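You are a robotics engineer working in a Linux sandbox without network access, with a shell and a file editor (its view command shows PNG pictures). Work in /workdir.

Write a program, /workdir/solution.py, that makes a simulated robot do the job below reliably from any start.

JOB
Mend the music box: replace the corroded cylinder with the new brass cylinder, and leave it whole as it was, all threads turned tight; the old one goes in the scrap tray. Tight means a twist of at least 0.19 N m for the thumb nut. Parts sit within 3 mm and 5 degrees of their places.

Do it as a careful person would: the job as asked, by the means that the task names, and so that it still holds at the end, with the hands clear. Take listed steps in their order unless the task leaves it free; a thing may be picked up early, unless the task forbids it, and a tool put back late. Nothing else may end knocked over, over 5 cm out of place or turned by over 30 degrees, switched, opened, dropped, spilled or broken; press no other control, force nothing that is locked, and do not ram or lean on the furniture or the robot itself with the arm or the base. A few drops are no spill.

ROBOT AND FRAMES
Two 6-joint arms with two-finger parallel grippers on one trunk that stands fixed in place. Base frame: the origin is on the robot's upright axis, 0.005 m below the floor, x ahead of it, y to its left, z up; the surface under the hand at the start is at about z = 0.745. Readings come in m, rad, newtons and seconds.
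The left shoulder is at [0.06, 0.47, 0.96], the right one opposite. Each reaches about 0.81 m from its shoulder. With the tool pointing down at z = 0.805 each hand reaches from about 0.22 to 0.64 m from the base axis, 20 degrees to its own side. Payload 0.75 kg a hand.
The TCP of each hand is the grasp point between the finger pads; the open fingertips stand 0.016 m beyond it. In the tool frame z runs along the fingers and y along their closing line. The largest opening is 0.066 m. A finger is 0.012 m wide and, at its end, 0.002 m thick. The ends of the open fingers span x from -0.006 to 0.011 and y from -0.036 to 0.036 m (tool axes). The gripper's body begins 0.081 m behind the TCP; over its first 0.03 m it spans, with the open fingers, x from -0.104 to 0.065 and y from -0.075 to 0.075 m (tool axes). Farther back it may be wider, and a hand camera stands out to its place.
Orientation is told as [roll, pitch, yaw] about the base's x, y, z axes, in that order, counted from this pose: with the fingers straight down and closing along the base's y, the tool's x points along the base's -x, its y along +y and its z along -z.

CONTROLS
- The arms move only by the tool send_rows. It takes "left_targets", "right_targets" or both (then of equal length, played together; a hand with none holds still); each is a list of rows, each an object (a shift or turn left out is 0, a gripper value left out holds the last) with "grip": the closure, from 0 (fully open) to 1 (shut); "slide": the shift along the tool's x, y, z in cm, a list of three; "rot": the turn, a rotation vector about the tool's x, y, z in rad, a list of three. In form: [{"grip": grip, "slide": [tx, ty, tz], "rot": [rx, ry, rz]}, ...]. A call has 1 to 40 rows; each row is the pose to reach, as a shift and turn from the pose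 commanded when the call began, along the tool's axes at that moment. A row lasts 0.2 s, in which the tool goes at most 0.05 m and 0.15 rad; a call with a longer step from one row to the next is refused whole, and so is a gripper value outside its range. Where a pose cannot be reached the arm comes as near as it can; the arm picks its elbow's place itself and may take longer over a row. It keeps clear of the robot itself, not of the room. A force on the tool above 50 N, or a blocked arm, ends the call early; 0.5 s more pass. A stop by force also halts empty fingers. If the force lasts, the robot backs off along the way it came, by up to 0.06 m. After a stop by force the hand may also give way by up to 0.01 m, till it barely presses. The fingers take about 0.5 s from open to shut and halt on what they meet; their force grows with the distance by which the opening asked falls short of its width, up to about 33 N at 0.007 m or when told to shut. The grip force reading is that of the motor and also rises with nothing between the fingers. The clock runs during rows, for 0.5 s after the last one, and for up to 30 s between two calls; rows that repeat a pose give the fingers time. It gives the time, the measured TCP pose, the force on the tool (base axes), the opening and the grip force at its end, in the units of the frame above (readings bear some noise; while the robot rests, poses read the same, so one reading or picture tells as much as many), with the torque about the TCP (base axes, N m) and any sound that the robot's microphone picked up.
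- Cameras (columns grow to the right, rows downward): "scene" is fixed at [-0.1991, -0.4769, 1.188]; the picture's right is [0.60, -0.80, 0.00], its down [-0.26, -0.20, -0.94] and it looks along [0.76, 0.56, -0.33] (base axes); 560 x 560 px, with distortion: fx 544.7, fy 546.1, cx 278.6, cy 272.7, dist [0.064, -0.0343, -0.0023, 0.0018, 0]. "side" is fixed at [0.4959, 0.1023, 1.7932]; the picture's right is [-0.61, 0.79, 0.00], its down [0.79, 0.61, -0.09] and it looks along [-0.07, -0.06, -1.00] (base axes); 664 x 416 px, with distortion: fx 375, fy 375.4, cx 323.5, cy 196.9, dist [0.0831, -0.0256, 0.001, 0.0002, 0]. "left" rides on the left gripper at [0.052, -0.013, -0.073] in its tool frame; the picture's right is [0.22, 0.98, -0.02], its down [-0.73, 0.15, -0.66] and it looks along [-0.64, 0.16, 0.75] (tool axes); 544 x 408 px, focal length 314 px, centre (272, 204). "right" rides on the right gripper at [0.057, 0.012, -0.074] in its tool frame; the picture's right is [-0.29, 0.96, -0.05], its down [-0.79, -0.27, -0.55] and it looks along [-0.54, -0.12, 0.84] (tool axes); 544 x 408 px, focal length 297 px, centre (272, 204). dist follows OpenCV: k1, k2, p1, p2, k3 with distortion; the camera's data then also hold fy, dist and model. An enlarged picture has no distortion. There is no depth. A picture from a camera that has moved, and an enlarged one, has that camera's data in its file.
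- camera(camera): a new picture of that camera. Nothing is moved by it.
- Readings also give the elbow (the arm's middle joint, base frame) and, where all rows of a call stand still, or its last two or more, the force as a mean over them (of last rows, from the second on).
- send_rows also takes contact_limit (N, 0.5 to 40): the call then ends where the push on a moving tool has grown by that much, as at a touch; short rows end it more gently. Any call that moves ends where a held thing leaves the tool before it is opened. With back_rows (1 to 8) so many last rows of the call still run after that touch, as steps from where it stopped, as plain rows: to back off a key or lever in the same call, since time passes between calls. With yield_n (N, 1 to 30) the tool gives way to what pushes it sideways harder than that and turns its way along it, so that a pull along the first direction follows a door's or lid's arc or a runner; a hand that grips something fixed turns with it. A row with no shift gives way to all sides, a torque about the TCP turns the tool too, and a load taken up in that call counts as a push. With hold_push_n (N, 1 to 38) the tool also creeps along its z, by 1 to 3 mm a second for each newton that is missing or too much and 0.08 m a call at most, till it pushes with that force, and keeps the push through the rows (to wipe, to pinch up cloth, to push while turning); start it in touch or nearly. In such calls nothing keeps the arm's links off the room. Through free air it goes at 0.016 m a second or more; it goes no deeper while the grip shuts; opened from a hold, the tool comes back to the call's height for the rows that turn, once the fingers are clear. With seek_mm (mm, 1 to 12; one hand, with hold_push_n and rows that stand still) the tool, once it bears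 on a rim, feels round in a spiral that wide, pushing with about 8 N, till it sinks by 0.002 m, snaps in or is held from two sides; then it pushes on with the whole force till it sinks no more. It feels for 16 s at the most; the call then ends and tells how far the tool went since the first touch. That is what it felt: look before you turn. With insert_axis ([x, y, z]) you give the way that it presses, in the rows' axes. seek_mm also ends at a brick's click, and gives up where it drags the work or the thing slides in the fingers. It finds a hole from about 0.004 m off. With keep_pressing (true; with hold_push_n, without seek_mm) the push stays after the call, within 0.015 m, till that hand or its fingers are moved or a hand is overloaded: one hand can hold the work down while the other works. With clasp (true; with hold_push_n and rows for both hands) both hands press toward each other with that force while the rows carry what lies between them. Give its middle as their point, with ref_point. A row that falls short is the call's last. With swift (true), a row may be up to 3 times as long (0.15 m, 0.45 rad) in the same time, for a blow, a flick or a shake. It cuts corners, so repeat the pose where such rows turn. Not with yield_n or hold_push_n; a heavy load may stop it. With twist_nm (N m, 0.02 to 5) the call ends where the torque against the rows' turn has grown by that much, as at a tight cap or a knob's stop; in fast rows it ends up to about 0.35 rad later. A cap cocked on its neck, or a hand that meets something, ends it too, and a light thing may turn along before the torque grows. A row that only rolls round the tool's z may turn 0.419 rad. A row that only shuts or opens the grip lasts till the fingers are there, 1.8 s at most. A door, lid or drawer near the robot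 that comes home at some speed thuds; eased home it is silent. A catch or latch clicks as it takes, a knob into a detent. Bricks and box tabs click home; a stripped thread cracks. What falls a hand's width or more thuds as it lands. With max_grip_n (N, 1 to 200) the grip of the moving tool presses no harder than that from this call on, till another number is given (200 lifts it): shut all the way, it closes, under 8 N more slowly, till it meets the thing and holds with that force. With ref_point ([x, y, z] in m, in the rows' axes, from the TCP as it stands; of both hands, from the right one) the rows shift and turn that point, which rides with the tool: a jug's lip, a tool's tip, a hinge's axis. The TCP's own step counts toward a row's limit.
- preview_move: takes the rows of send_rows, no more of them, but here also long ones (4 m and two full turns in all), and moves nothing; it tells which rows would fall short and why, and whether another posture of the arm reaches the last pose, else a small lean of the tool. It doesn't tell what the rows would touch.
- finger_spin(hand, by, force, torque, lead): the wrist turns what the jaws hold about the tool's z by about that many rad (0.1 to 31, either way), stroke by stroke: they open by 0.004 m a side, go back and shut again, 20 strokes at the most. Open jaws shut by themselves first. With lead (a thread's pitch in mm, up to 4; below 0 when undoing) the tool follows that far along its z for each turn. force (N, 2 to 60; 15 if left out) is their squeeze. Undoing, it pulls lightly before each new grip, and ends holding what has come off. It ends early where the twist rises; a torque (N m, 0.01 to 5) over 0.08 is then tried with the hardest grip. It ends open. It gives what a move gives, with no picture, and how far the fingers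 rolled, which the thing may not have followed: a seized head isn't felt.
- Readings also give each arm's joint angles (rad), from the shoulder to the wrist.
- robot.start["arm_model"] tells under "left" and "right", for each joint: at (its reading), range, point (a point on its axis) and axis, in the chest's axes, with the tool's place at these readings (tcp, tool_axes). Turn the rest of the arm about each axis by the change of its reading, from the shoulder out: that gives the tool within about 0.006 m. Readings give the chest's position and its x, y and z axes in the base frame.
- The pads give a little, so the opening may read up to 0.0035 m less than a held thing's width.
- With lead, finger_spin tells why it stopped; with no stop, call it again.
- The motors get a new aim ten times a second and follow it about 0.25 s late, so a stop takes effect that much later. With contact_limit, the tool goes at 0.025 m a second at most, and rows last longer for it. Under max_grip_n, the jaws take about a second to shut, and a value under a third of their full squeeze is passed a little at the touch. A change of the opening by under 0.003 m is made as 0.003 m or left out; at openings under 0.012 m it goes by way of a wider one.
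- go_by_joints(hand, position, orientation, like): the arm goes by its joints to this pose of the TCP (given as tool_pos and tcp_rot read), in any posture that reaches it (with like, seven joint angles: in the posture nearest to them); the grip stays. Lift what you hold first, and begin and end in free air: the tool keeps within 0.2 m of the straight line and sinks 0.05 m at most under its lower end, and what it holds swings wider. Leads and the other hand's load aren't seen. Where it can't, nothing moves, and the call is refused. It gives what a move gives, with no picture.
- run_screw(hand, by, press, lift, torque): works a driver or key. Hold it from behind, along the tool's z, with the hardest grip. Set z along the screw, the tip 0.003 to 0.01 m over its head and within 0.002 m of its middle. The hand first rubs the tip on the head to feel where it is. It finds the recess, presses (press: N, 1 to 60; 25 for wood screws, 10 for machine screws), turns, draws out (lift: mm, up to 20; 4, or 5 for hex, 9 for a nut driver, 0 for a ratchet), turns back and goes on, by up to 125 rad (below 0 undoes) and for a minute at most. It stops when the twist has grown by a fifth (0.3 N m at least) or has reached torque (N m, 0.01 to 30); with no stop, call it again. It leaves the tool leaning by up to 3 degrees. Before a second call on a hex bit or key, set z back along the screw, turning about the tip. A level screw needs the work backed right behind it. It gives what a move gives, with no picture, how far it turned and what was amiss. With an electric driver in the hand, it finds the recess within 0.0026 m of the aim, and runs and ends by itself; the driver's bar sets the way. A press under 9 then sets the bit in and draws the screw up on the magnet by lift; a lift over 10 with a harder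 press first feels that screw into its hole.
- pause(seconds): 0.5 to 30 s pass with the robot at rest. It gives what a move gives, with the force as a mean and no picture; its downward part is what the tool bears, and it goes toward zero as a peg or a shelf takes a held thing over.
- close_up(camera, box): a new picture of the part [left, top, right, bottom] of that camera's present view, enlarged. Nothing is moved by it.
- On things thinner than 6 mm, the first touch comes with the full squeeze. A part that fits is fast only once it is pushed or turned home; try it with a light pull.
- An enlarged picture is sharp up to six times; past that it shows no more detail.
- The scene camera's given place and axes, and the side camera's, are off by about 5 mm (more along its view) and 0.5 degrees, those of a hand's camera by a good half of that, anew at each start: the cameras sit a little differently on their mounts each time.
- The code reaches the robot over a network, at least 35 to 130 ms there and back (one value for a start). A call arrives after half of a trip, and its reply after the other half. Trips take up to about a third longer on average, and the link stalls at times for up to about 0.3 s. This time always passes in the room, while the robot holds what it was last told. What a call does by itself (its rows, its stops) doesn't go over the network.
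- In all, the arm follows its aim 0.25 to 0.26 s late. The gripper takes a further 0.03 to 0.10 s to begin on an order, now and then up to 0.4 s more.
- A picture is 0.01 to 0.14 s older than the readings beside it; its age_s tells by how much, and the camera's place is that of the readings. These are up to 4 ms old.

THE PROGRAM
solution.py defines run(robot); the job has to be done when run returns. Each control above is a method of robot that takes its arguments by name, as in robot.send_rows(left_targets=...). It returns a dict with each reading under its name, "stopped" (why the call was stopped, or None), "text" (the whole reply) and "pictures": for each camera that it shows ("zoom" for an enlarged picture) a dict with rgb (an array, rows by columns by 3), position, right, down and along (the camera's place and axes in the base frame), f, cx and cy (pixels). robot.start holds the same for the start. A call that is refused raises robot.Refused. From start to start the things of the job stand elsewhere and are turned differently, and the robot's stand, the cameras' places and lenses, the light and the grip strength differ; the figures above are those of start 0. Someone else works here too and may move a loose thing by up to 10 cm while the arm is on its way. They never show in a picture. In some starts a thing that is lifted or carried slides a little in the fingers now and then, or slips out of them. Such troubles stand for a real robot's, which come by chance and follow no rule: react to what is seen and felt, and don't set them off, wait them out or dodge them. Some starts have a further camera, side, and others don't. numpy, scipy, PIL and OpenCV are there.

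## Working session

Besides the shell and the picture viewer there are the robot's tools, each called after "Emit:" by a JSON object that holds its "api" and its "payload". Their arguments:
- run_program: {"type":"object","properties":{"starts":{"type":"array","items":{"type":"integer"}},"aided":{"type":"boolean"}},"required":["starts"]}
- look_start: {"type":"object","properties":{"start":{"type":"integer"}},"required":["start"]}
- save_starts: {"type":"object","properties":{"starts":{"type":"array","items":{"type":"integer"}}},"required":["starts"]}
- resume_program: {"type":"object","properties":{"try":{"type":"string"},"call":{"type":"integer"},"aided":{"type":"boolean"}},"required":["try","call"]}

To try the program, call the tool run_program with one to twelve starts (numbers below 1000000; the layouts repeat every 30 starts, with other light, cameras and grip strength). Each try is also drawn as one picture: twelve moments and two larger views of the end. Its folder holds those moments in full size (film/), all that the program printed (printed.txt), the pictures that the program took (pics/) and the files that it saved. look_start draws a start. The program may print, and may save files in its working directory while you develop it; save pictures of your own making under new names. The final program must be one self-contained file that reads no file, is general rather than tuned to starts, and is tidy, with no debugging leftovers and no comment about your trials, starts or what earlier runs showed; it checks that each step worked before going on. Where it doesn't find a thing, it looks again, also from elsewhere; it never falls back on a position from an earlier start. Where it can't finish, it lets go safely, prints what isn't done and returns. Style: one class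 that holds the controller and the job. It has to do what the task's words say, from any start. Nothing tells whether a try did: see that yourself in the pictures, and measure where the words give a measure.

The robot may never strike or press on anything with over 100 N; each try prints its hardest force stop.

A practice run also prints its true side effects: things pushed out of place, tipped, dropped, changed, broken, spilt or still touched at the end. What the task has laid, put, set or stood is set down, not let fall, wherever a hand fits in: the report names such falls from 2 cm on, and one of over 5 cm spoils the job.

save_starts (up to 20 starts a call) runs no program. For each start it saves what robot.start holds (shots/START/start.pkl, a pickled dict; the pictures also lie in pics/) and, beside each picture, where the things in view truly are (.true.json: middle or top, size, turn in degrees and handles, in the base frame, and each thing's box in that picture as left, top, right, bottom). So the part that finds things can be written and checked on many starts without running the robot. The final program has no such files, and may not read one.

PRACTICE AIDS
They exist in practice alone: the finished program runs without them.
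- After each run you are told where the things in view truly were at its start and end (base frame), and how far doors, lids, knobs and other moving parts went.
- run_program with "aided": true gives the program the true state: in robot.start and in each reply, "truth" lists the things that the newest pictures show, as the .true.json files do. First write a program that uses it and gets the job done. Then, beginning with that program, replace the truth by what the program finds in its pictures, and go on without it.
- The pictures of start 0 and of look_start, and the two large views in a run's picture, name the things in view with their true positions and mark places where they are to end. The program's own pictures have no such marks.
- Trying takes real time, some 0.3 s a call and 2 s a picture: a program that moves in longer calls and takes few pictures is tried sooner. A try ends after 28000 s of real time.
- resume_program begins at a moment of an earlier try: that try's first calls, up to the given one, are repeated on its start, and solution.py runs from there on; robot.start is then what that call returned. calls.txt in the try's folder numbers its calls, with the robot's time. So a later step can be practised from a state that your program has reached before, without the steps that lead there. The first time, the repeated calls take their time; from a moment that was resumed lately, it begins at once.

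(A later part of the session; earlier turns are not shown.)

```bash
cd /workdir && cat src/b_vision.py
```

```text
def spaced(length):
    """Evenly spread shares from -1 to 1, about every 2.5 mm of this length."""
    count = max(1, round(length / (2.5 * MM)))
    return (2 * np.arange(count)[:, None] + 1) / count - 1


def edge_points(solids, eye):
    """Points and tangents on the solids' edges and on their outlines as seen from the eye."""
    points, tangents = [], []
    for middle, half, curved in zip(solids[:, :3], solids[:, 3:6], solids[:, 6:9]):
        for index in np.flatnonzero(curved == 0):
            axis, u, v = np.roll(np.eye(3), -index, 0)
            lines = (u + v, u - v, v - u, -u - v)
            if curved.any():
                angle = np.pi * spaced(2 * np.pi * (half @ u + 2 * MM))
                for side in SIDES:
                    points.append(middle + half * (side * axis + np.cos(angle) * u + np.sin(angle) * v))
                    tangents.append(np.cos(angle) * v - np.sin(angle) * u)
                out = (eye - middle) / half * curved
                lines = [(out + side * np.sqrt(out @ out - 1) * np.cross(axis, out)) / (out @ out)
                         for side in SIDES if out @ out > 1]
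            share = spaced(2 * half[index])
            for line in lines:
                points.append(middle + half * (line + share * axis))
                tangents.append(axis + 0 * share)
    return np.concatenate(points), np.concatenate(tangents)


def cast(solids, eye, rays, grow=0.0):
    """For each ray: how many of its lengths away it meets a solid, which material, which face."""
    half, curved = np.maximum(solids[:, 3:6] + grow, 1e-5), solids[:, 6:9]
    origin, way = (eye - solids[:, :3]) / half, rays[:, None] / half + 1e-12
    a = (way * way * curved).sum(2) + 1e-18
    b = (way * (origin * curved)).sum(2)
    square = b * b - a * ((origin * origin * curved).sum(1) - 1)
    root = np.sqrt(np.maximum(square, 0))
    entries = np.dstack([(-np.sign(way) - origin) / way, (-b - root) / a])
    near = entries.max(2)
    far = np.minimum(((np.sign(way) - origin) / way).min(2), (root - b) / a)
    near[(square < 0) | (near > far) | (near < 0)] = np.inf
    first = np.arange(len(rays)), near.argmin(1)
    met = np.isfinite(near[first])
    return (near[first], np.where(met, solids[first[1], 9], TABLE).astype(int),
            np.where(met, entries[first].argmax(1), -1))


# ---------------------------------------------------------------- pictures

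def tones(rgb):
    """Log brightness, red against green and yellow against blue: their steps ignore the light."""
    mix = np.float32([[1 / 3, 1, 0.5], [1 / 3, -1, 0.5], [1 / 3, 0, -1]])
    return np.log(np.asarray(rgb, np.float32) + 10) @ mix


def camera_pose(picture):
    axes = np.array([picture["right"], picture["down"], picture["along"]]).T
    return pose(Rotation.from_matrix(axes).as_matrix(), picture["position"])


def make_view(picture, mount, opening, palette):
    """A hand camera's picture.  Its blockers are (solids, pose) pairs that may hide what is sought."""
    image = tones(cv2.GaussianBlur(np.asarray(picture["rgb"], np.float32), (0, 0), 0.8))
    return SimpleNamespace(image=image, size=np.array(image.shape[1::-1]), focal=picture["f"],
                           centre=np.array([picture["cx"], picture["cy"]]) - 0.5,
                           mount=mount, opening=opening, palette=palette, blockers=[])


def project(view, points):
    return points[..., :2] / np.maximum(points[..., 2:], 1e-3) * view.focal + view.centre


def rays_at(view, pixels):
    return np.concatenate([(pixels - view.centre) / view.focal, np.ones_like(pixels[..., :1])], -1)


def sample(image, pixels):
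    return cv2.remap(image, pixels.astype(np.float32), None, cv2.INTER_LINEAR,
                     borderMode=cv2.BORDER_REPLICATE)


def in_sight(view, points, margin=0.7 * MM):
    """Which points (camera axes) are in the picture and hidden by neither finger nor blocker."""
    pixels = project(view, points)
    seen = (points[:, 2] > 0.01) & (pixels > 3).all(1) & (pixels < view.size - 4).all(1)
    for side in SIDES:
        eye = view.mount[:3, 3] * [1, side, 1] - Y * view.opening / 2
        rays = points @ view.mount[:3, :3].T * [1, side, 1]
        for hull in FINGER_HULLS:
            slope = rays @ hull[:, :3].T + 1e-15
            at = (margin - hull[:, 3] - hull[:, :3] @ eye) / slope
            seen &= np.where(slope < 0, at, 0).max(1, initial=0) > np.where(slope > 0, at, 1).min(1, initial=1)
    for solids, place in view.blockers:
        seen &= cast(solids, inv(place)[:3, 3], points @ place[:3, :3], margin)[0] > 1
    return seen


def across(view, place, points, tangents):
    """Pixels of edge points, the edges' normals there, and how many pixels each stands for."""
    pixels = project(view, apply(place, points))
    along = project(view, apply(place, points + 2.5 * MM * tangents)) - pixels
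    length = norm(along, axis=1) + 1e-9
    return pixels, along[:, ::-1] * [1, -1] / length[:, None], length


def surfaces(view, place, solids, rays):
    """What the camera's rays meet on a thing; those that pass it take the material of what lies behind."""
    depth, material, face = cast(solids, inv(place)[:3, 3], rays @ place[:3, :3])
    for others, their_place in view.blockers:
        open_ = material == TABLE
        material[open_] = cast(others, inv(their_place)[:3, 3], rays[open_] @ their_place[:3, :3])[1]
    return depth, material, face


def visible_edges(view, place, solids):
    """Edge points that the view shows: points, normals, expected steps in tone, weights."""
    eye = inv(place)[:3, 3]
    points, tangents = edge_points(solids, eye)
    seen = np.flatnonzero(in_sight(view, apply(place, points)))
    seen = seen[cast(solids, eye, points[seen] - eye, -0.05 * MM)[0] > 0.999]
    pixels, normals, length = across(view, place, points[seen], tangents[seen])
    depth, material, face = zip(*(surfaces(view, place, solids, rays_at(view, pixels + 0.7 * side * normals))
                                  for side in SIDES))
    jump = abs(np.minimum(depth[0], 9) - np.minimum(depth[1], 9)) > 4 * MM
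    weight = np.max([1.0 * (material[0] != material[1]), 0.7 * jump, 0.25 * (face[0] != face[1])], 0)
    keep = weight > 0
    return (points[seen][keep], normals[keep], (view.palette[material[1]] - view.palette[material[0]])[keep],
            (weight * np.minimum(length / 4, 1))[keep])


def finger_edges(view, place, lines):
    """The same for the fingers' own edges."""
    ways = lines[:, 1] - lines[:, 0]
    shares = np.linspace(0.12, 0.9, 14)[:, None, None]
    points = (lines[:, 0] + shares * ways).reshape(-1, 3) + Y * view.opening / 2
    tangents = np.tile(ways, (len(shares), 1))
    points, tangents = np.r_[points, points * [1, -1, 1]], np.r_[tangents, tangents * [1, -1, 1]]
    pixels, normals, _ = across(view, place, points, tangents)
    keep = ((pixels > 5) & (pixels < view.size - 5)).all(1)
    return points[keep], normals[keep], 0 * points[keep], np.ones(keep.sum())


def edge_candidates(view, pixels, normals, steps, radius):
    """The three likeliest edges along each normal: their offsets and how much to believe them."""
    offsets = np.arange(-radius - 2, radius + 3)
    line = pixels[:, None] + offsets[:, None] * normals[:, None]
    aside = normals[:, None, ::-1] * [1, -1]
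    profile = sum(sample(view.image, line + by * aside) for by in (-1.5, 0, 1.5)) / 3
    slope = np.sqrt((profile[:, 2:] - profile[:, :-2]) ** 2 @ [1, 1, 0.6])
    before, here, after = slope[:, :-2], slope[:, 1:-1], slope[:, 2:]
    expected = norm(steps[:, 1:], axis=1, keepdims=True)
    found = np.einsum("nkc,nc->nk", (profile[:, 4:] - profile[:, :-4])[..., 1:], steps[:, 1:])
    trust = np.minimum(expected / 0.4, 1)
    hue = 0.6 * (1 - trust) + trust * np.clip(0.15 + 2.5 * found / (expected ** 2 + 1e-6), 0.05, 1)
    belief = here ** 2 / (here ** 2 + 0.06 ** 2) * ((here >= before) & (here > after)) * hue
    peaks = offsets[2:-2] + (before - after) / 2 / np.minimum(before - 2 * here + after, -1e-6)
    best = np.argsort(-belief, 1)[:, :3]
    return np.take_along_axis(peaks, best, 1), np.take_along_axis(belief, best, 1)


def align(views, model, guess, doubt, radii=(12, 7, 5, 4), edges=visible_edges):
    """Lay a model's edges on those of pictures from one camera place.

    doubt is how far the guess may be off: three shifts and three turns in the model's axes.
    Gives the model's pose in the camera's axes, the share and amount of its edges that were
    met, and how firmly they pin the six freedoms.
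    """
    place, stiffness = guess, np.diag(10 / np.square(doubt))
    for radius in radii:
        found = []
        for view in views:
            points, normals, steps, weights = edges(view, place, model)
            if len(points):
                spots = apply(place, points)
                found.append((points, normals, weights, spots[:, :2] / spots[:, 2:], 0 * weights + view.focal,
                              *edge_candidates(view, project(view, spots), normals, steps, radius)))
        if sum(len(each[0]) for each in found) < 15:
            return SimpleNamespace(place=guess, share=0.0, amount=0.0, firmness=0 * stiffness)
        points, normals, weights, start, focal, offsets, beliefs = map(np.concatenate, zip(*found))
        for blur in np.geomspace(radius / 2, radius / 5, 4):
            spots = apply(place, points)
            flat = spots[:, :2] / spots[:, 2:]
            errors = offsets - (focal * ((flat - start) * normals).sum(1))[:, None]
            shares = beliefs * np.exp(-0.5 * np.minimum((errors / blur) ** 2, 50))
            total = shares.sum(1)
            met, error = weights * total / (total + 0.25), (shares * errors).sum(1) / (total + 1e-30)
            slope = np.c_[normals, -(normals * flat).sum(1)] * (focal / spots[:, 2])[:, None] @ place[:3, :3]
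            slope = np.c_[slope, np.cross(points, slope)] / blur
            strayed, firmness = gap(np.eye(4), inv(guess) @ place), slope.T * met @ slope
            step = np.linalg.solve(firmness + stiffness, slope.T @ (met * error / blur) - stiffness @ strayed)
            place = place @ pose(turn(step[3:]), step[:3])
    return SimpleNamespace(place=place, share=met.sum() / weights.sum(), amount=met.sum(), firmness=firmness / 10)


def calibrate_mount(views, mount):
    """The camera's true place on the hand, from pictures of the fingers at several openings."""
    place, score = inv(mount), 0
    grid = MM * lattice(range(-11, 12), range(-11, 12), range(-20, 21, 2))
    for view in views:
        soft = cv2.GaussianBlur(view.image, (0, 0), 2)
        points, normals, _, _ = finger_edges(view, place, FINGER_EDGES)
        pixels = project(view, apply(place, points) + grid[:, None])
        step = norm(sample(soft, pixels + 2 * normals) - sample(soft, pixels - 2 * normals), axis=2)
        score = score + (step / (step + 0.15)).mean(1)
    match = align(views, FINGER_EDGES, shift(grid[score.argmax()]) @ place,
                  [0.02] * 3 + [0.005] * 3, (7, 5, 3, 3), finger_edges)
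    return inv(match.place), match.share


def colour_map(view, depth, blur=2):
    """The softened tones, with a fourth layer that is 0 where something nearer than depth covers them."""
    grid = np.stack(np.meshgrid(*(np.arange(0, count, 4) + 1.5 for count in view.size)), -1)
    clear = in_sight(view, depth * rays_at(view, grid.reshape(-1, 2)), 0.01 * depth).reshape(grid.shape[:2])
    return np.dstack([cv2.GaussianBlur(view.image, (0, 0), blur),
                      cv2.resize(clear.astype(np.float32), tuple(view.size))])


def colour_patch(view, solids, place, count=400, margin=0.015):
    """Points spread over a thing and the ground round it as the camera sees them, and their tones."""
    low, high = bounds(solids)
    spread = (np.arange(count)[:, None] * [0.8191725, 0.6710436, 0.5497005] + 0.5) % 1
    rays = apply(place, (low + high) / 2 + (spread - 0.5) * ((high - low) * [1, 1, 0.6] + 2 * margin))
    depth, material, _ = surfaces(view, place, solids, rays)
    return apply(inv(place), rays * np.where(np.isfinite(depth), depth, 1)[:, None]), view.palette[material]


def likeness(view, colours, patch, places):
    """How well the picture's colours agree with a patch at each of many poses: 1 at best."""
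    points, expected = patch
    seen = sample(colours, project(view, apply_all(places, points)))
    clear, gain = seen[..., 3], np.float32([0.25, 1.3, 1])
    a, b, count = seen[..., :3] * gain * seen[..., 3:], expected * gain, clear.sum(1) + 1e-3
    sum_a, sum_b = a.sum(1), clear @ b
    shared = np.einsum("knc,nc->k", a, b) - (sum_a * sum_b).sum(1) / count
    spread = (np.einsum("knc,knc->k", a, seen[..., :3] * gain) + clear @ (b * b).sum(1)
              - (sum_a ** 2 + sum_b ** 2).sum(1) / count)
    return 2 * shared / (spread + 0.2 * b.var(0).sum() * len(b))


def drift(view, colours, solids, place, doubt):
    """Let a pose wander to where the colours agree best."""
    chance, doubt = np.random.default_rng(0), np.array(doubt, float)
    for round_ in range(8):
        if round_ % 3 == 0:
            patch = colour_patch(view, solids, place)
        steps = chance.normal(size=(300, 6)) * doubt
        steps[0] = 0
        trials = np.tile(np.eye(4), (len(steps), 1, 1))
        trials[:, :3, :3], trials[:, :3, 3] = Rotation.from_rotvec(steps[:, 3:]).as_matrix(), steps[:, :3]
        scores = likeness(view, colours, patch, place @ trials)
        step = steps[np.argsort(-scores)[:5]].mean(0)
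        place = place @ pose(turn(step[3:]), step[:3])
        doubt *= [0.65] * 3 + [0.75] * 3
    return place, scores.max()


def best_match(view, solids, guess, doubt, wide):
    """Align from a guess and, if that fits poorly or a wide look is wanted, from round about it too."""
    match = align([view], solids, guess, doubt)
    if wide or match.share < 0.45:
        starts = [drift(view, colour_map(view, guess[2, 3]), solids, guess, doubt)[0]]
        starts += [guess @ shift(side * 1.5 * step) for step in np.diag(doubt[:3]) for side in SIDES]
        rival = max((align([view], solids, start, doubt) for start in starts), key=lambda each: each.share)
        if rival.share > match.share + 0.04:
            return rival
    return match


def table_tone(view, solids, place):
    """The table's tone round a known thing, with the camera's colour cast taken out."""
    points, expected = colour_patch(view, solids, place, 3000, 0.04)
    spots = apply(place, points)
    odd, seen = sample(view.image, project(view, spots)[None])[0] - expected, in_sight(view, spots)
    table = (expected == view.palette[TABLE]).all(1)
    return view.palette[TABLE] + np.median(odd[seen & table], 0) - np.median(odd[seen & ~table], 0)


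def grain(view):
    """Which way the picture's edges run: vectors at twice the angle of their normals, 1 long at most."""
    down, right = np.gradient(view.image, axis=(0, 1))
    xx, xy, yy = (cv2.GaussianBlur((a * b).sum(2), (0, 0), 2.5)
                  for a, b in ((right, right), (right, down), (down, down)))
    return np.dstack([xx - yy, 2 * xy]) / (xx + yy + 0.001)[..., None]


def kinship(view, field, outline, places):
    """How well the picture's edges run with an outline at each of many poses: 1 at best."""
    pixels, ahead = (project(view, apply_all(places, points)) for points in outline)
    (dx, dy), (a, b) = np.moveaxis(ahead - pixels, 2, 0), np.moveaxis(sample(field, pixels), 2, 0)
    return ((a * (dy * dy - dx * dx) - 2 * b * dx * dy) / (dx * dx + dy * dy + 1e-9)).mean(1)


def search(view, solids, places, count=6):
    """The few distinct poses, near any of these many, that the view bears out best: (merit, pose)."""
    places = np.float32(view.place) @ places
    places = places[in_sight(view, places[:, :3, 3])]
    if not len(places):
        return []
    points, tangents = edge_points(solids, Z)
    on_top = np.flatnonzero((tangents[:, 2] ** 2 < 0.5) & (cast(solids, Z, points - Z, -0.3 * MM)[0] > 0.999))
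    on_top = on_top[::len(on_top) // 100 + 1]
    outline = points[on_top], (points + MM * tangents)[on_top]
    patch = colour_patch(SimpleNamespace(palette=view.palette, blockers=[]), solids, pose(POINTING_DOWN, Z), 150)
    colours = colour_map(view, 1, blur=3)
    field = grain(view) * colours[..., 3:]
    scores = np.concatenate([likeness(view, colours, patch, some) + 1.5 * kinship(view, field, outline, some)
                             for some in np.array_split(places, len(places) // 2000 + 1)])
    found = []
    for _ in range(count):
        best = places[scores.argmax()].astype(float)
        scores[(norm(places[:, :3, 3] - best[:3, 3], axis=1) < 0.025) & (places[:, :3, 0] @ best[:3, 0] > 0.9)] = -1
        for guess in (best, drift(view, colours, solids, best, [6 * MM] * 3 + [0.01, 0.01, 0.1])[0]):
            match = align([view], solids, guess, [0.02, 0.02, 0.03, 0.03, 0.03, 0.3], (9, 6, 4, 3))
            colour = likeness(view, colours, colour_patch(view, solids, match.place), match.place[None])[0]
            found.append(((0.3 + colour) * match.share ** 2 * np.sqrt(match.amount), inv(view.place) @ match.place))
            DBG.append((colour, match.share, match.amount, _))  # DBG
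    return found
DBG = []  # DBG
```

```bash
cd /workdir && sed -n 1,480p src/c_ctrl.py
```

```text
# ---------------------------------------------------------------- the robot at work

FULL_OPENING = 0.066
TABLE_HEIGHT = 0.745               # roughly, until the cameras have measured it
EASY_STRETCH, LONG_STRETCH, FULL_STRETCH = 0.55, 0.575, 0.601     # shoulder to wrist
BODY_FRONT = 0.16                  # x up to which the robot's own body is in the way of a low hand
CRUISE = 0.17                      # height of the TCP over the table on the way
JOINTS = [0, 1, 3, 4, 5, 6]        # the third reading belongs to no joint
SAG = np.array([0, 0.04, 0.02, 0.1, 0.1, 0])
POSE_PLAY = np.array([0.3 * MM] * 3 + [0.004, 0.004, 0.002])
JOINT_EASE = np.array([0.008, 0.008, 0.008, 0.03, 0.03, 0.03])
NUT_SPINS = (0, -0.6, 0.6, -1.2, 1.2)
SNUG, ENOUGH, TIGHT = 0.14, 0.25, 0.33     # N m on a nut: it bears, it is surely tight, the aim

GRID_STEP, GRID_SHAPE = 0.01, (70, 130)
TABLE_GRID = lattice(*map(range, GRID_SHAPE)) * GRID_STEP + [0.12, -0.645]

# The estimate: for each arm nine flaws and the tool's play, then the box's x, y, z, yaw and scale.
ARM_DOUBT = [0.012, 0.02, 0.03, 0.03, 0.04, 0.03, 0.03, 0.05, 0.05] + [0.6 * MM] * 3
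BOX_STATE, SCALE = slice(24, 28), 28
BOX_SLIDE = np.array([1, 1, 0, 13])        # what a slide of the box does to its state, for each metre


def density(cells, blur):
    """The share of marked cells round each cell of the table's grid."""
    return cv2.GaussianBlur(np.float32(cells).reshape(GRID_SHAPE), (0, 0), blur / GRID_STEP).ravel()


class Trouble(Exception):
    """A step did not work."""


class MusicBoxRepair:
    def __init__(self, robot):
        self.robot = robot
        self.readings = robot.start
        self.left, self.right = self.arms = [self.make_arm("left", 1, 0), self.make_arm("right", -1, 12)]
        self.estimate = np.r_[np.zeros(24), 0, 0, TABLE_HEIGHT, 0, 1]
        self.covariance = np.diag(np.square(ARM_DOUBT * 2 + [0.1, 0.1, 0.02, 1, 0.05]))
        self.old = self.make_thing("corroded cylinder", cylinder(VERDIGRIS), CYLINDER_SEAT, CYLINDER_HOLDS)
        self.new = self.make_thing("brass cylinder", cylinder(BRASS), CYLINDER_SEAT, CYLINDER_HOLDS)
        self.bridge = self.make_thing("bridge", BRIDGE, BRIDGE_SEAT, BRIDGE_HOLDS)
        self.nuts = [self.make_thing(f"{which} thumb nut", NUT, seat, NUT_HOLDS)
                     for which, seat in zip(("left", "right"), NUT_SEATS)]
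        self.tray = self.make_thing("scrap tray", tray(210, 110))
        self.things = [self.old, self.new, self.bridge, *self.nuts, self.tray]
        for part in (self.old, self.bridge, *self.nuts):
            part.seated, part.pose = True, np.eye(4)
        self.palette = tones(COLOURS)
        self.bare = self.pale = None
        self.box_found = self.troubled = False
        self.chance = np.random.default_rng(0)

    def make_arm(self, name, side, first):
        start = self.robot.start
        model = start["arm_model"][name]
        chest = pose(np.array(start["chest axes"]).T, start["chest position"])
        points, axes = apply(chest, model["point"])[JOINTS], np.array(model["axis"])[JOINTS] @ chest[:3, :3].T
        tool = chest @ pose(Rotation.from_matrix(np.array(model["tool_axes"]).T).as_matrix(), model["tcp"])
        arm = SimpleNamespace(name=name, side=side, points=points, axes=axes / norm(axes, axis=1)[:, None],
                              zero=np.array(model["at"])[JOINTS], limits=np.array(model["range"])[JOINTS],
                              tool=tool, shoulder=points[1], hand_length=norm(tool[:3, 3] - points[4]),
                              flaws=slice(first, first + 9), play=slice(first + 9, first + 12),
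                              load=None, held_width=0, parked=False, calibrated=False)
        arm.command = self.read_pose(arm)
        arm.mount = inv(arm.command) @ camera_pose(start["pictures"][name])
        return arm

    @staticmethod
    def make_thing(name, model, seat=None, holds=()):
        """A thing's pose counts from the tool that holds it, else from its seat, else from the base."""
        return SimpleNamespace(name=name, model=model, seat=seat, holds=holds,
                               pose=None, seated=False, tight=False, route=None)

    # ------------------------------------------------------------ what is known

    @property
    def scale(self):
        return self.estimate[SCALE]

    @property
    def table(self):
        return self.estimate[BOX_STATE][2]

    def box_pose(self, estimate=None):
        *place, yaw = (self.estimate if estimate is None else estimate)[BOX_STATE]
        return pose(turn(Z * yaw), place)

    def seat_pose(self, part):
        return self.box_pose() @ shift(np.array(part.seat) * self.scale * MM)

    def bearer(self, thing):
        return next((arm for arm in self.arms if arm.load is thing), None)

    def frame(self, thing):
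        if self.bearer(thing):
            return self.tool_pose(self.bearer(thing))
        return self.seat_pose(thing) if thing.seated else np.eye(4)

    def where(self, thing):
        return self.frame(thing) @ thing.pose

    def reassign(self, part, arm=None, seated=False):
        """Note that a part is now in this arm's hand, or in its seat, or loose."""
        place = self.where(part)
        for each in self.arms:
            each.load = part if each is arm else None
        part.seated = seated
        part.pose = inv(self.frame(part)) @ place

    def solids(self, thing):
        return sized(thing.model, 1 if thing is self.tray else self.scale)

    def box_solids(self, without=None):
        return np.concatenate([sized(BOX, self.scale)] + [
            sized(part.model, self.scale, part.seat + Z * part.pose[2, 3] / self.scale / MM)
            for part in self.things if part.seated and part is not without])

    def surroundings(self, without=None):
        """Solids and pose of the box and of all else that is known to stand on the table."""
        found = [(self.box_solids(without), self.box_pose())]
        for thing in self.things:
            if not (thing is without or thing.pose is None or thing.seated or self.bearer(thing)):
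                found.append((self.solids(thing), thing.pose))
                if thing is self.new:
                    found.append((sized(HOLDER, self.scale), levelled(thing.pose)))
        return found

    def nearest_arm(self, place):
        return min(self.arms, key=lambda arm: norm(place[:3, 3] - arm.shoulder))

    def reading(self, arm, name):
        return np.array(self.readings[f"{arm.name}_{name}"])

    def angles(self, arm):
        return self.reading(arm, "joint angles")[JOINTS]

    def opening(self, arm):
        return float(self.reading(arm, "gripper_width"))

    def read_pose(self, arm):
        rotation = Rotation.from_euler("xyz", self.reading(arm, "tcp_rot")).as_matrix()
        return pose(rotation @ POINTING_DOWN, self.reading(arm, "tool_pos"))

    def tool_pose(self, arm, estimate=None):
        """Where the tool truly is."""
        estimate, angles = self.estimate if estimate is None else estimate, self.angles(arm)
        bent = forward(arm, angles + joint_errors(arm, angles, estimate[arm.flaws]))[0]
        return shift(estimate[arm.play]) @ bent @ inv(forward(arm, angles)[0]) @ self.read_pose(arm)

    def height(self, arm):
        return self.tool_pose(arm)[2, 3]

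    def motor_angles(self, arm, goal):
        """What the joints read when the tool truly is at the goal."""
        angles = inverse(arm, shift(-self.estimate[arm.play]) @ reachable(arm, goal, FULL_STRETCH - 3 * MM))
        return angles - joint_errors(arm, angles, self.estimate[arm.flaws])

    # ------------------------------------------------------------ moving

    def send(self, arm, commands, opening=None, rows_each=1):
        """Play commanded poses, in as many rows as their steps need."""
        path = []
        for start, end in zip([arm.command] + commands, commands):
            step = gap(start, end)
            count = int(np.ceil(max(rows_each, norm(step[:3]) / 0.045, norm(step[3:]) / 0.145)))
            path += [moved(start, step * (row + 1) / count) for row in range(count)]
        jaws = {} if opening is None else {"grip": float(np.clip(1 - opening / FULL_OPENING, 0, 1))}
        for first in range(0, len(path), 20):
            steps = [gap(np.eye(4), inv(arm.command) @ command) for command in path[first:first + 20]]
            rows = [{"slide": (100 * step[:3]).tolist(), "rot": step[3:].tolist(), **jaws} for step in steps]
            self.readings = self.robot.send_rows(**{f"{arm.name}_targets": rows})
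            arm.command, arm.parked = path[:first + 20][-1], False
            if self.readings["stopped"] or "out of reach" in self.readings["text"]:
                arm.command = self.read_pose(arm)
                raise Trouble(self.readings["stopped"] or f"the {arm.name} arm can't reach")

    def go_by_joints(self, arm, command):
        like = np.insert(inverse(arm, command), 2, 0)
        self.readings = self.robot.go_by_joints(
            hand=arm.name, position=command[:3, 3].tolist(), like=like.tolist(),
            orientation=Rotation.from_matrix(command[:3, :3] @ POINTING_DOWN).as_euler("xyz").tolist())
        arm.command = command

    def park(self, arm):
        if not arm.parked:
            self.climb(arm)
            self.go_by_joints(arm, pose(POINTING_DOWN, arm.shoulder + [0.27, 0.05 * arm.side, 0.1]))
            arm.parked = True

    @staticmethod
    def leads(arm, angles):
        """How far a joint's aim has to lead it against its weight, and against its friction."""
        weight = SAG * levers(arm, angles)
        return weight, 0.003 + 0.55 * abs(weight)

    def follow(self, arm, path, opening=None):
        """Go through true poses, one a row, with the aims leading as the joints need."""
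        commands, before, way = [], self.angles(arm), 0
        for goal in path:
            angles = self.motor_angles(arm, goal)
            weight, friction = self.leads(arm, angles)
            before, way = angles, np.clip(way + (angles - before) / 0.002, -1, 1)
            commands.append(reachable(arm, forward(arm, angles + weight + way * friction)[0], FULL_STRETCH))
        self.send(arm, commands, opening)

    def travel(self, arm, goal, pace=0.03, opening=None):
        """Go to a true pose on a straight line, turning the way that the joints allow."""
        here, count = self.tool_pose(arm), 3
        start, end = inverse(arm, here), inverse(arm, reachable(arm, goal, FULL_STRETCH))
        while True:
            shares = np.linspace(0, 1, count + 1)
            path = [reachable(arm, pose(forward(arm, start + share * (end - start))[0][:3, :3],
                                        (1 - share) * here[:3, 3] + share * goal[:3, 3]), FULL_STRETCH)
                    for share in shares - np.sin(2 * np.pi * shares) / 10]
            steps = np.array([gap(a, b) for a, b in zip(path, path[1:])])
            haste = max(norm(steps[:, :3], axis=1).max() / pace, norm(steps[:, 3:], axis=1).max() / 0.12)
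            if haste <= 1:
                return self.follow(arm, path[1:], opening)
            count = int(np.ceil(count * haste))

    def climb(self, arm):
        lack = self.table + CRUISE - self.height(arm)
        if lack > 0.015:
            self.travel(arm, shift(Z * lack) @ self.tool_pose(arm), 0.015)

    def fly(self, arm, goal, opening=None, alone=True):
        """Go to a goal over the top of everything, with the other arm out of the way."""
        if alone:
            self.park(self.left if arm is self.right else self.right)
        self.climb(arm)
        drop = max(0, self.table + CRUISE - goal[2, 3])
        self.travel(arm, reachable(arm, shift(Z * drop) @ goal, LONG_STRETCH), opening=opening)
        self.travel(arm, goal, 0.015)

    def grip(self, arm, opening):
        self.send(arm, [arm.command], opening)

    def nudge(self, arm, error, rows=2):
        """Take out a small error of the tool's pose, mostly with the wrist, which sticks least.

        Each joint's aim keeps the lead that it has built up against friction while the joint
        is to go on that way, and drops it otherwise, so that the arm does not creep afterwards.
        """
        angles = self.angles(arm)
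        slope = forward(arm, angles)[1] / POSE_PLAY[:, None]
        lack = np.linalg.solve(slope.T @ slope + np.diag(JOINT_EASE ** -2), slope.T @ (error / POSE_PLAY))
        weight, friction = self.leads(arm, angles)
        lead, way = inverse(arm, arm.command) - angles - weight, np.sign(lack)
        lead = np.where(abs(lack) > 0.0012, lack + way * np.clip(way * lead, 0.6 * friction, friction + 0.025),
                        np.clip(lead, -0.4 * friction, 0.4 * friction))
        self.send(arm, [reachable(arm, forward(arm, angles + weight + lead)[0], FULL_STRETCH)], rows_each=rows)

    def relax(self, arm):
        self.nudge(arm, np.zeros(6), rows=1)

    def settle(self, arm, goal, tolerance=0.7 * MM):
        """Close in on a nearby goal."""
        for n in range(20):
            error = gap(self.tool_pose(arm), goal)
            if n == 0: first = error.copy()  # DBG
            patience = 1 + n / 12
            error[2:] *= abs(error[2:]) / patience > [1.3 * MM, 0.012, 0.012, 0.007]
            if norm(error[:2]) / patience < tolerance and not error[2:].any():
                break
            self.nudge(arm, 0.8 * error)
        print('   settle', n, F(first), '->', F(gap(self.tool_pose(arm), goal)))  # DBG

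    def lower(self, arm, goal, stride=2.5 * MM):
        """Feel the way down to a goal.  Tells whether something bore the hand up before."""
        held = -4 * MM
        for _ in range(60):
            error = gap(self.tool_pose(arm), goal)
            if error[2] > -0.7 * MM:
                return False
            before, asked = self.height(arm), min(stride, max(-error[2], 1.5 * MM))
            self.nudge(arm, np.r_[0.7 * error[:2], -asked, 0.4 * error[3:]])
            sunk = before - self.height(arm)
            held = held + asked - sunk if sunk < 0.6 * asked else 0
            print('      lower', F(gap(self.tool_pose(arm), goal)), 'held %.1f' % (held / MM), self.reading(arm, 'contact_force'))  # DBG
            if held > (3 * MM if self.reading(arm, "contact_force")[2] > 8 else 8 * MM):
                break
        return True

    # ------------------------------------------------------------ looking

    def look(self, arm):
        picture = self.robot.camera(camera=arm.name)["pictures"][arm.name]
        view = make_view(picture, arm.mount, self.opening(arm), self.palette)
        view.arm, view.place = arm, self.to_camera(arm)
        return view

    def to_camera(self, arm, estimate=None):
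        return inv(self.tool_pose(arm, estimate) @ arm.mount)

    def calibrate_camera(self, arm):
        self.fly(arm, pinch(arm.shoulder * [1, 0.45, 1] + [0.3, self.chance.uniform(-0.05, 0.05), 0], 0, 0))
        views = []
        for opening in (0.018, 0.04, FULL_OPENING):
            self.grip(arm, opening)
            views.append(self.look(arm))
        mount, quality = calibrate_mount(views, arm.mount)
        print('mount', arm.name, mount[:3, 3], quality)  # DBG
        if quality < 0.4:
            raise Trouble(f"the {arm.name} camera doesn't see its fingers")
        arm.mount, arm.calibrated = mount, True

    def learn(self, arm, match, slack):
        """Kalman update from a sight of the box, which may have slid by slack, or been moved outright."""
        def surprise(estimate):
            seen = pose(match.place[:3, :3], match.place[:3, 3] * estimate[SCALE] / self.scale)
            return gap(np.eye(4), inv(self.to_camera(arm, estimate) @ self.box_pose(estimate)) @ seen)

        self.estimate[arm.play] = self.covariance[arm.play, :] = self.covariance[:, arm.play] = 0
        self.covariance[arm.play, arm.play] = np.diag(np.square(ARM_DOUBT[9:]))
        error = surprise(self.estimate)
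        slope = np.array([error - surprise(self.estimate + nudge) for nudge in 1e-5 * np.eye(29)]).T / 1e-5
        wobble = 0.005 * np.c_[np.cross(inv(arm.mount @ match.place)[:3, 3], np.eye(3)), np.eye(3)]
        for slide in (slack, 0.1):
            self.covariance[BOX_STATE, BOX_STATE] += np.diag(np.square(slide * BOX_SLIDE))
            spread = slope @ self.covariance @ slope.T + wobble.T @ wobble + inv(match.firmness + np.eye(6))
            if error @ inv(spread) @ error < 50:
                break
        gain = self.covariance @ slope.T @ inv(spread)
        self.estimate = self.estimate + gain @ error
        self.covariance = self.covariance - gain @ spread @ gain.T
        print('   learn', arm.name, 'q %.2f n %d' % (match.share, match.amount), F(error), 'chi %.1f' % np.sqrt(error @ inv(spread) @ error), self.estimate[24:].round(4), 'JUMP' * (slide > 0.05))  # DBG

    def show_others(self, view, thing=None):
        """Tell the view what else stands round a thing, or round the box if none is given."""
        others = self.surroundings(thing)[0 if thing else 1:]
        others += [(self.solids(arm.load), self.where(arm.load)) for arm in self.arms
                   if arm.load and arm.load is not thing]
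        view.blockers = [(solids, view.place @ place) for solids, place in others]

    def see_box(self, view, slack=3 * MM):
        self.show_others(view)
        solids, guess = self.box_solids(), view.place @ self.box_pose()
        match = best_match(view, solids, guess, [0.015] * 3 + [0.05, 0.05, 0.08], wide=not slack)
        dump(view, 'box', solids, guess, match)  # DBG
        if match.share < 0.42 or match.amount < 25:
            print('   BOX LOST q %.2f n %d' % (match.share, match.amount))  # DBG
            self.box_found = False
            raise Trouble("the music box isn't where it was")
        self.learn(view.arm, match, slack)
        view.place = self.to_camera(view.arm)

    def see(self, view, thing, doubt, wide=False, least=0.33):
        """Measure a thing near where it is believed to be.  Tells whether it is there."""
        self.show_others(view, thing)
        frame, solids = view.place @ self.frame(thing), self.solids(thing)
        if thing.holds is CYLINDER_HOLDS:
            doubt = [*doubt[:3], 0.001, *doubt[4:]]
        match = best_match(view, solids, frame @ thing.pose, doubt, wide)
        dump(view, thing.name, solids, frame @ thing.pose, match)  # DBG
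        print('   see', thing.name, 'q %.2f n %d' % (match.share, match.amount), F(gap(np.eye(4), inv(frame @ thing.pose) @ match.place)))  # DBG
        if match.share < least or match.amount < 6:
            return False
        thing.pose = inv(frame) @ match.place
        return True

    def overlook(self, arm, centre, distance, spin, lean=0.2):
        """A view of a place from this far, in the half of the picture that the fingers leave free."""
        point = arm.mount[:3, 3] + distance * np.array([-0.36, 0, 0.93])
        self.fly(arm, reachable(arm, pinch(centre, spin, lean, point), LONG_STRETCH, centre),
                 None if arm.load else FULL_OPENING)
        return self.look(arm)

    def survey(self):
        """Views of the whole table from high up, each time from slightly other places."""
        views = []
        for arm in self.arms:
            for out, lean in [(0.33, 0.12), (0.2, 0.38), (0.04, 0.2)] + self.chance.uniform(-0.04, 0.04, (3, 2)):
                self.fly(arm, pinch([0.23 + 0.2 * lean, out * arm.side, arm.shoulder[2] + 0.12], 0, lean),
                         None if arm.load else FULL_OPENING)
                views.append(self.look(arm))
        return views

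    def sightings(self, thing=None):
        """Search the table for a thing, or for the box if none is given: its likeliest poses, best first."""
        views, possible = self.survey(), TABLE_GRID[:, 0] > 0.2
        models = [self.solids(thing) if thing else self.box_solids()]
        if thing is self.new:
            models.append(np.r_[models[0], sized(HOLDER, self.scale)])
        if thing in (None, self.tray):
            possible &= (lattice(*map(range, GRID_SHAPE)) % 2 == 0).all(1)
        if thing:
            self.map_table(views)
            possible &= (density(self.bare, 0.08) > 0.2) & (density(self.pale, 0.04) < 0.2)
        found, distinct = [], []
        for solids in models:
            spins = [0] if thing in self.nuts else np.arange(-18, 18 if thing in (None, self.bridge) else 0) * np.pi / 18
            places = np.float32([pose(turn(Z * spin), Z * (self.table - bounds(solids)[0][2])) for spin in spins])
            places = np.repeat(places[:, None], possible.sum(), 1)
            places[..., :2, 3] = TABLE_GRID[possible]
            for view in views:
                self.show_others(view, thing)
                found += search(view, solids, places.reshape(-1, 4, 4))
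        for merit, place in sorted(found, key=lambda each: -each[0]):
            if merit > 0.25 and all(norm(place[:2, 3] - other[:2, 3]) > 0.03 for other in distinct):
                distinct.append(levelled(place))
                if len(distinct) < 5: print('   sighting %.2f' % merit, F(gap(np.eye(4), place)))  # DBG
        return distinct

    def find_box(self):
        """Find the box and look at it from three sides with each hand, which also shows the arms' errors."""
        for place in self.sightings()[:1]:
            self.estimate[BOX_STATE] = [*place[:2, 3], self.table, heading(place[:3, 0])]
            self.covariance[BOX_STATE, BOX_STATE] += np.diag(np.square(0.1 * BOX_SLIDE))
            for arm in self.arms[::-1]:
                for distance, spin in ((0.26, 0), (0.2, -0.7), (0.2, 0.7)):
                    centre = apply(self.box_pose(), 0.06 * Z)
                    view = self.overlook(arm, centre, distance, heading(centre - arm.shoulder) + spin)
                    self.see_box(view, slack=0)
                    seen = table_tone(view, self.box_solids(), view.place @ self.box_pose())
                    self.palette[TABLE] += (seen - self.palette[TABLE]) / 2
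                    print('   tone', seen)  # DBG
            self.box_found = True
            return
        raise Trouble("the music box isn't to be found")

    def recognise(self, view, thing, doubt):
        """Of the tray's possible shapes, or the ways in which a nut may lie, keep what fits best."""
        def fit(option):
            thing.model, thing.pose = option
            return best_match(view, self.solids(thing), view.place @ thing.pose, doubt, True).share

        options = [(thing.model, thing.pose)]
        if thing is self.tray:
            options += [(tray(210, width), thing.pose) for width in range(97, 128, 6)]
        self.show_others(view, thing)
        thing.model, thing.pose = max(options, key=fit)

    def inspect(self, thing, arm):
        """Look at a thing from above, with its length across the picture.  Tells whether it is there."""
        place, (low, high) = self.where(thing), bounds(self.solids(thing))
        arm, centre = arm or self.nearest_arm(place), apply(place, (low + high) / 2)
        spin = heading(centre - arm.shoulder)
        if thing not in self.nuts:
            spin += wrap(heading(place[:3, 0]) + np.pi / 2 - spin, np.pi)
        view = self.overlook(arm, centre, max(0.16, 1.15 * (high - low)[0]), spin + self.chance.uniform(-0.2, 0.2), 0)
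        if thing.seated:
            self.see_box(view)
            return self.see(view, thing, [3 * MM] * 3 + [0.03] * 3, wide=True)
        doubt = [0.012, 0.012, 0.008, 0.015, 0.015, 0.08]
        self.recognise(view, thing, doubt)
        if not self.see(view, thing, doubt, wide=True, least=0.4):
            return False
        if thing is self.tray:
            eye = inv(view.place)[:3, 3]
            thing.pose = levelled(thing.pose)
            thing.pose[:3, 3] = eye + (thing.pose[:3, 3] - eye) * (self.table - eye[2]) / (thing.pose[2, 3] - eye[2])
        elif norm((thing.pose - self.seat_pose(thing))[:3, 3] * [1, 1, 0.4]) < 5 * MM:
            self.reassign(thing, seated=True)
        return True

    def locate(self, thing, arm=None):
        """Measure where a thing is.  If it isn't where it was, search for it."""
        if self.bearer(thing) or thing.pose is not None and self.inspect(thing, arm):
            return
        print('!  search' if thing.pose is not None else '   search', thing.name, '@', len(self.robot.log))  # DBG
        before = thing.seated, thing.pose
        for place in self.sightings(thing)[:4]:
            thing.seated, thing.pose = False, place
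            if self.inspect(thing, arm):
                return
        thing.seated, thing.pose = before
        raise Trouble(f"the {thing.name} isn't to be found")

    def map_table(self, views):
        """Mark on the table's grid what looks like bare wood, and what is paper standing on it."""
        points = np.c_[TABLE_GRID, np.full(len(TABLE_GRID), self.table)]
        votes, white = np.zeros(len(points)), np.zeros(len(points), bool)
        for view in views:
            view.blockers = [(solids, view.place @ place) for solids, place in self.surroundings()]
            spots = apply(view.place, points)
            seen = in_sight(view, spots, 3 * MM)
            tone = sample(cv2.GaussianBlur(view.image, (0, 0), 2), project(view, spots)[None])[0]
```

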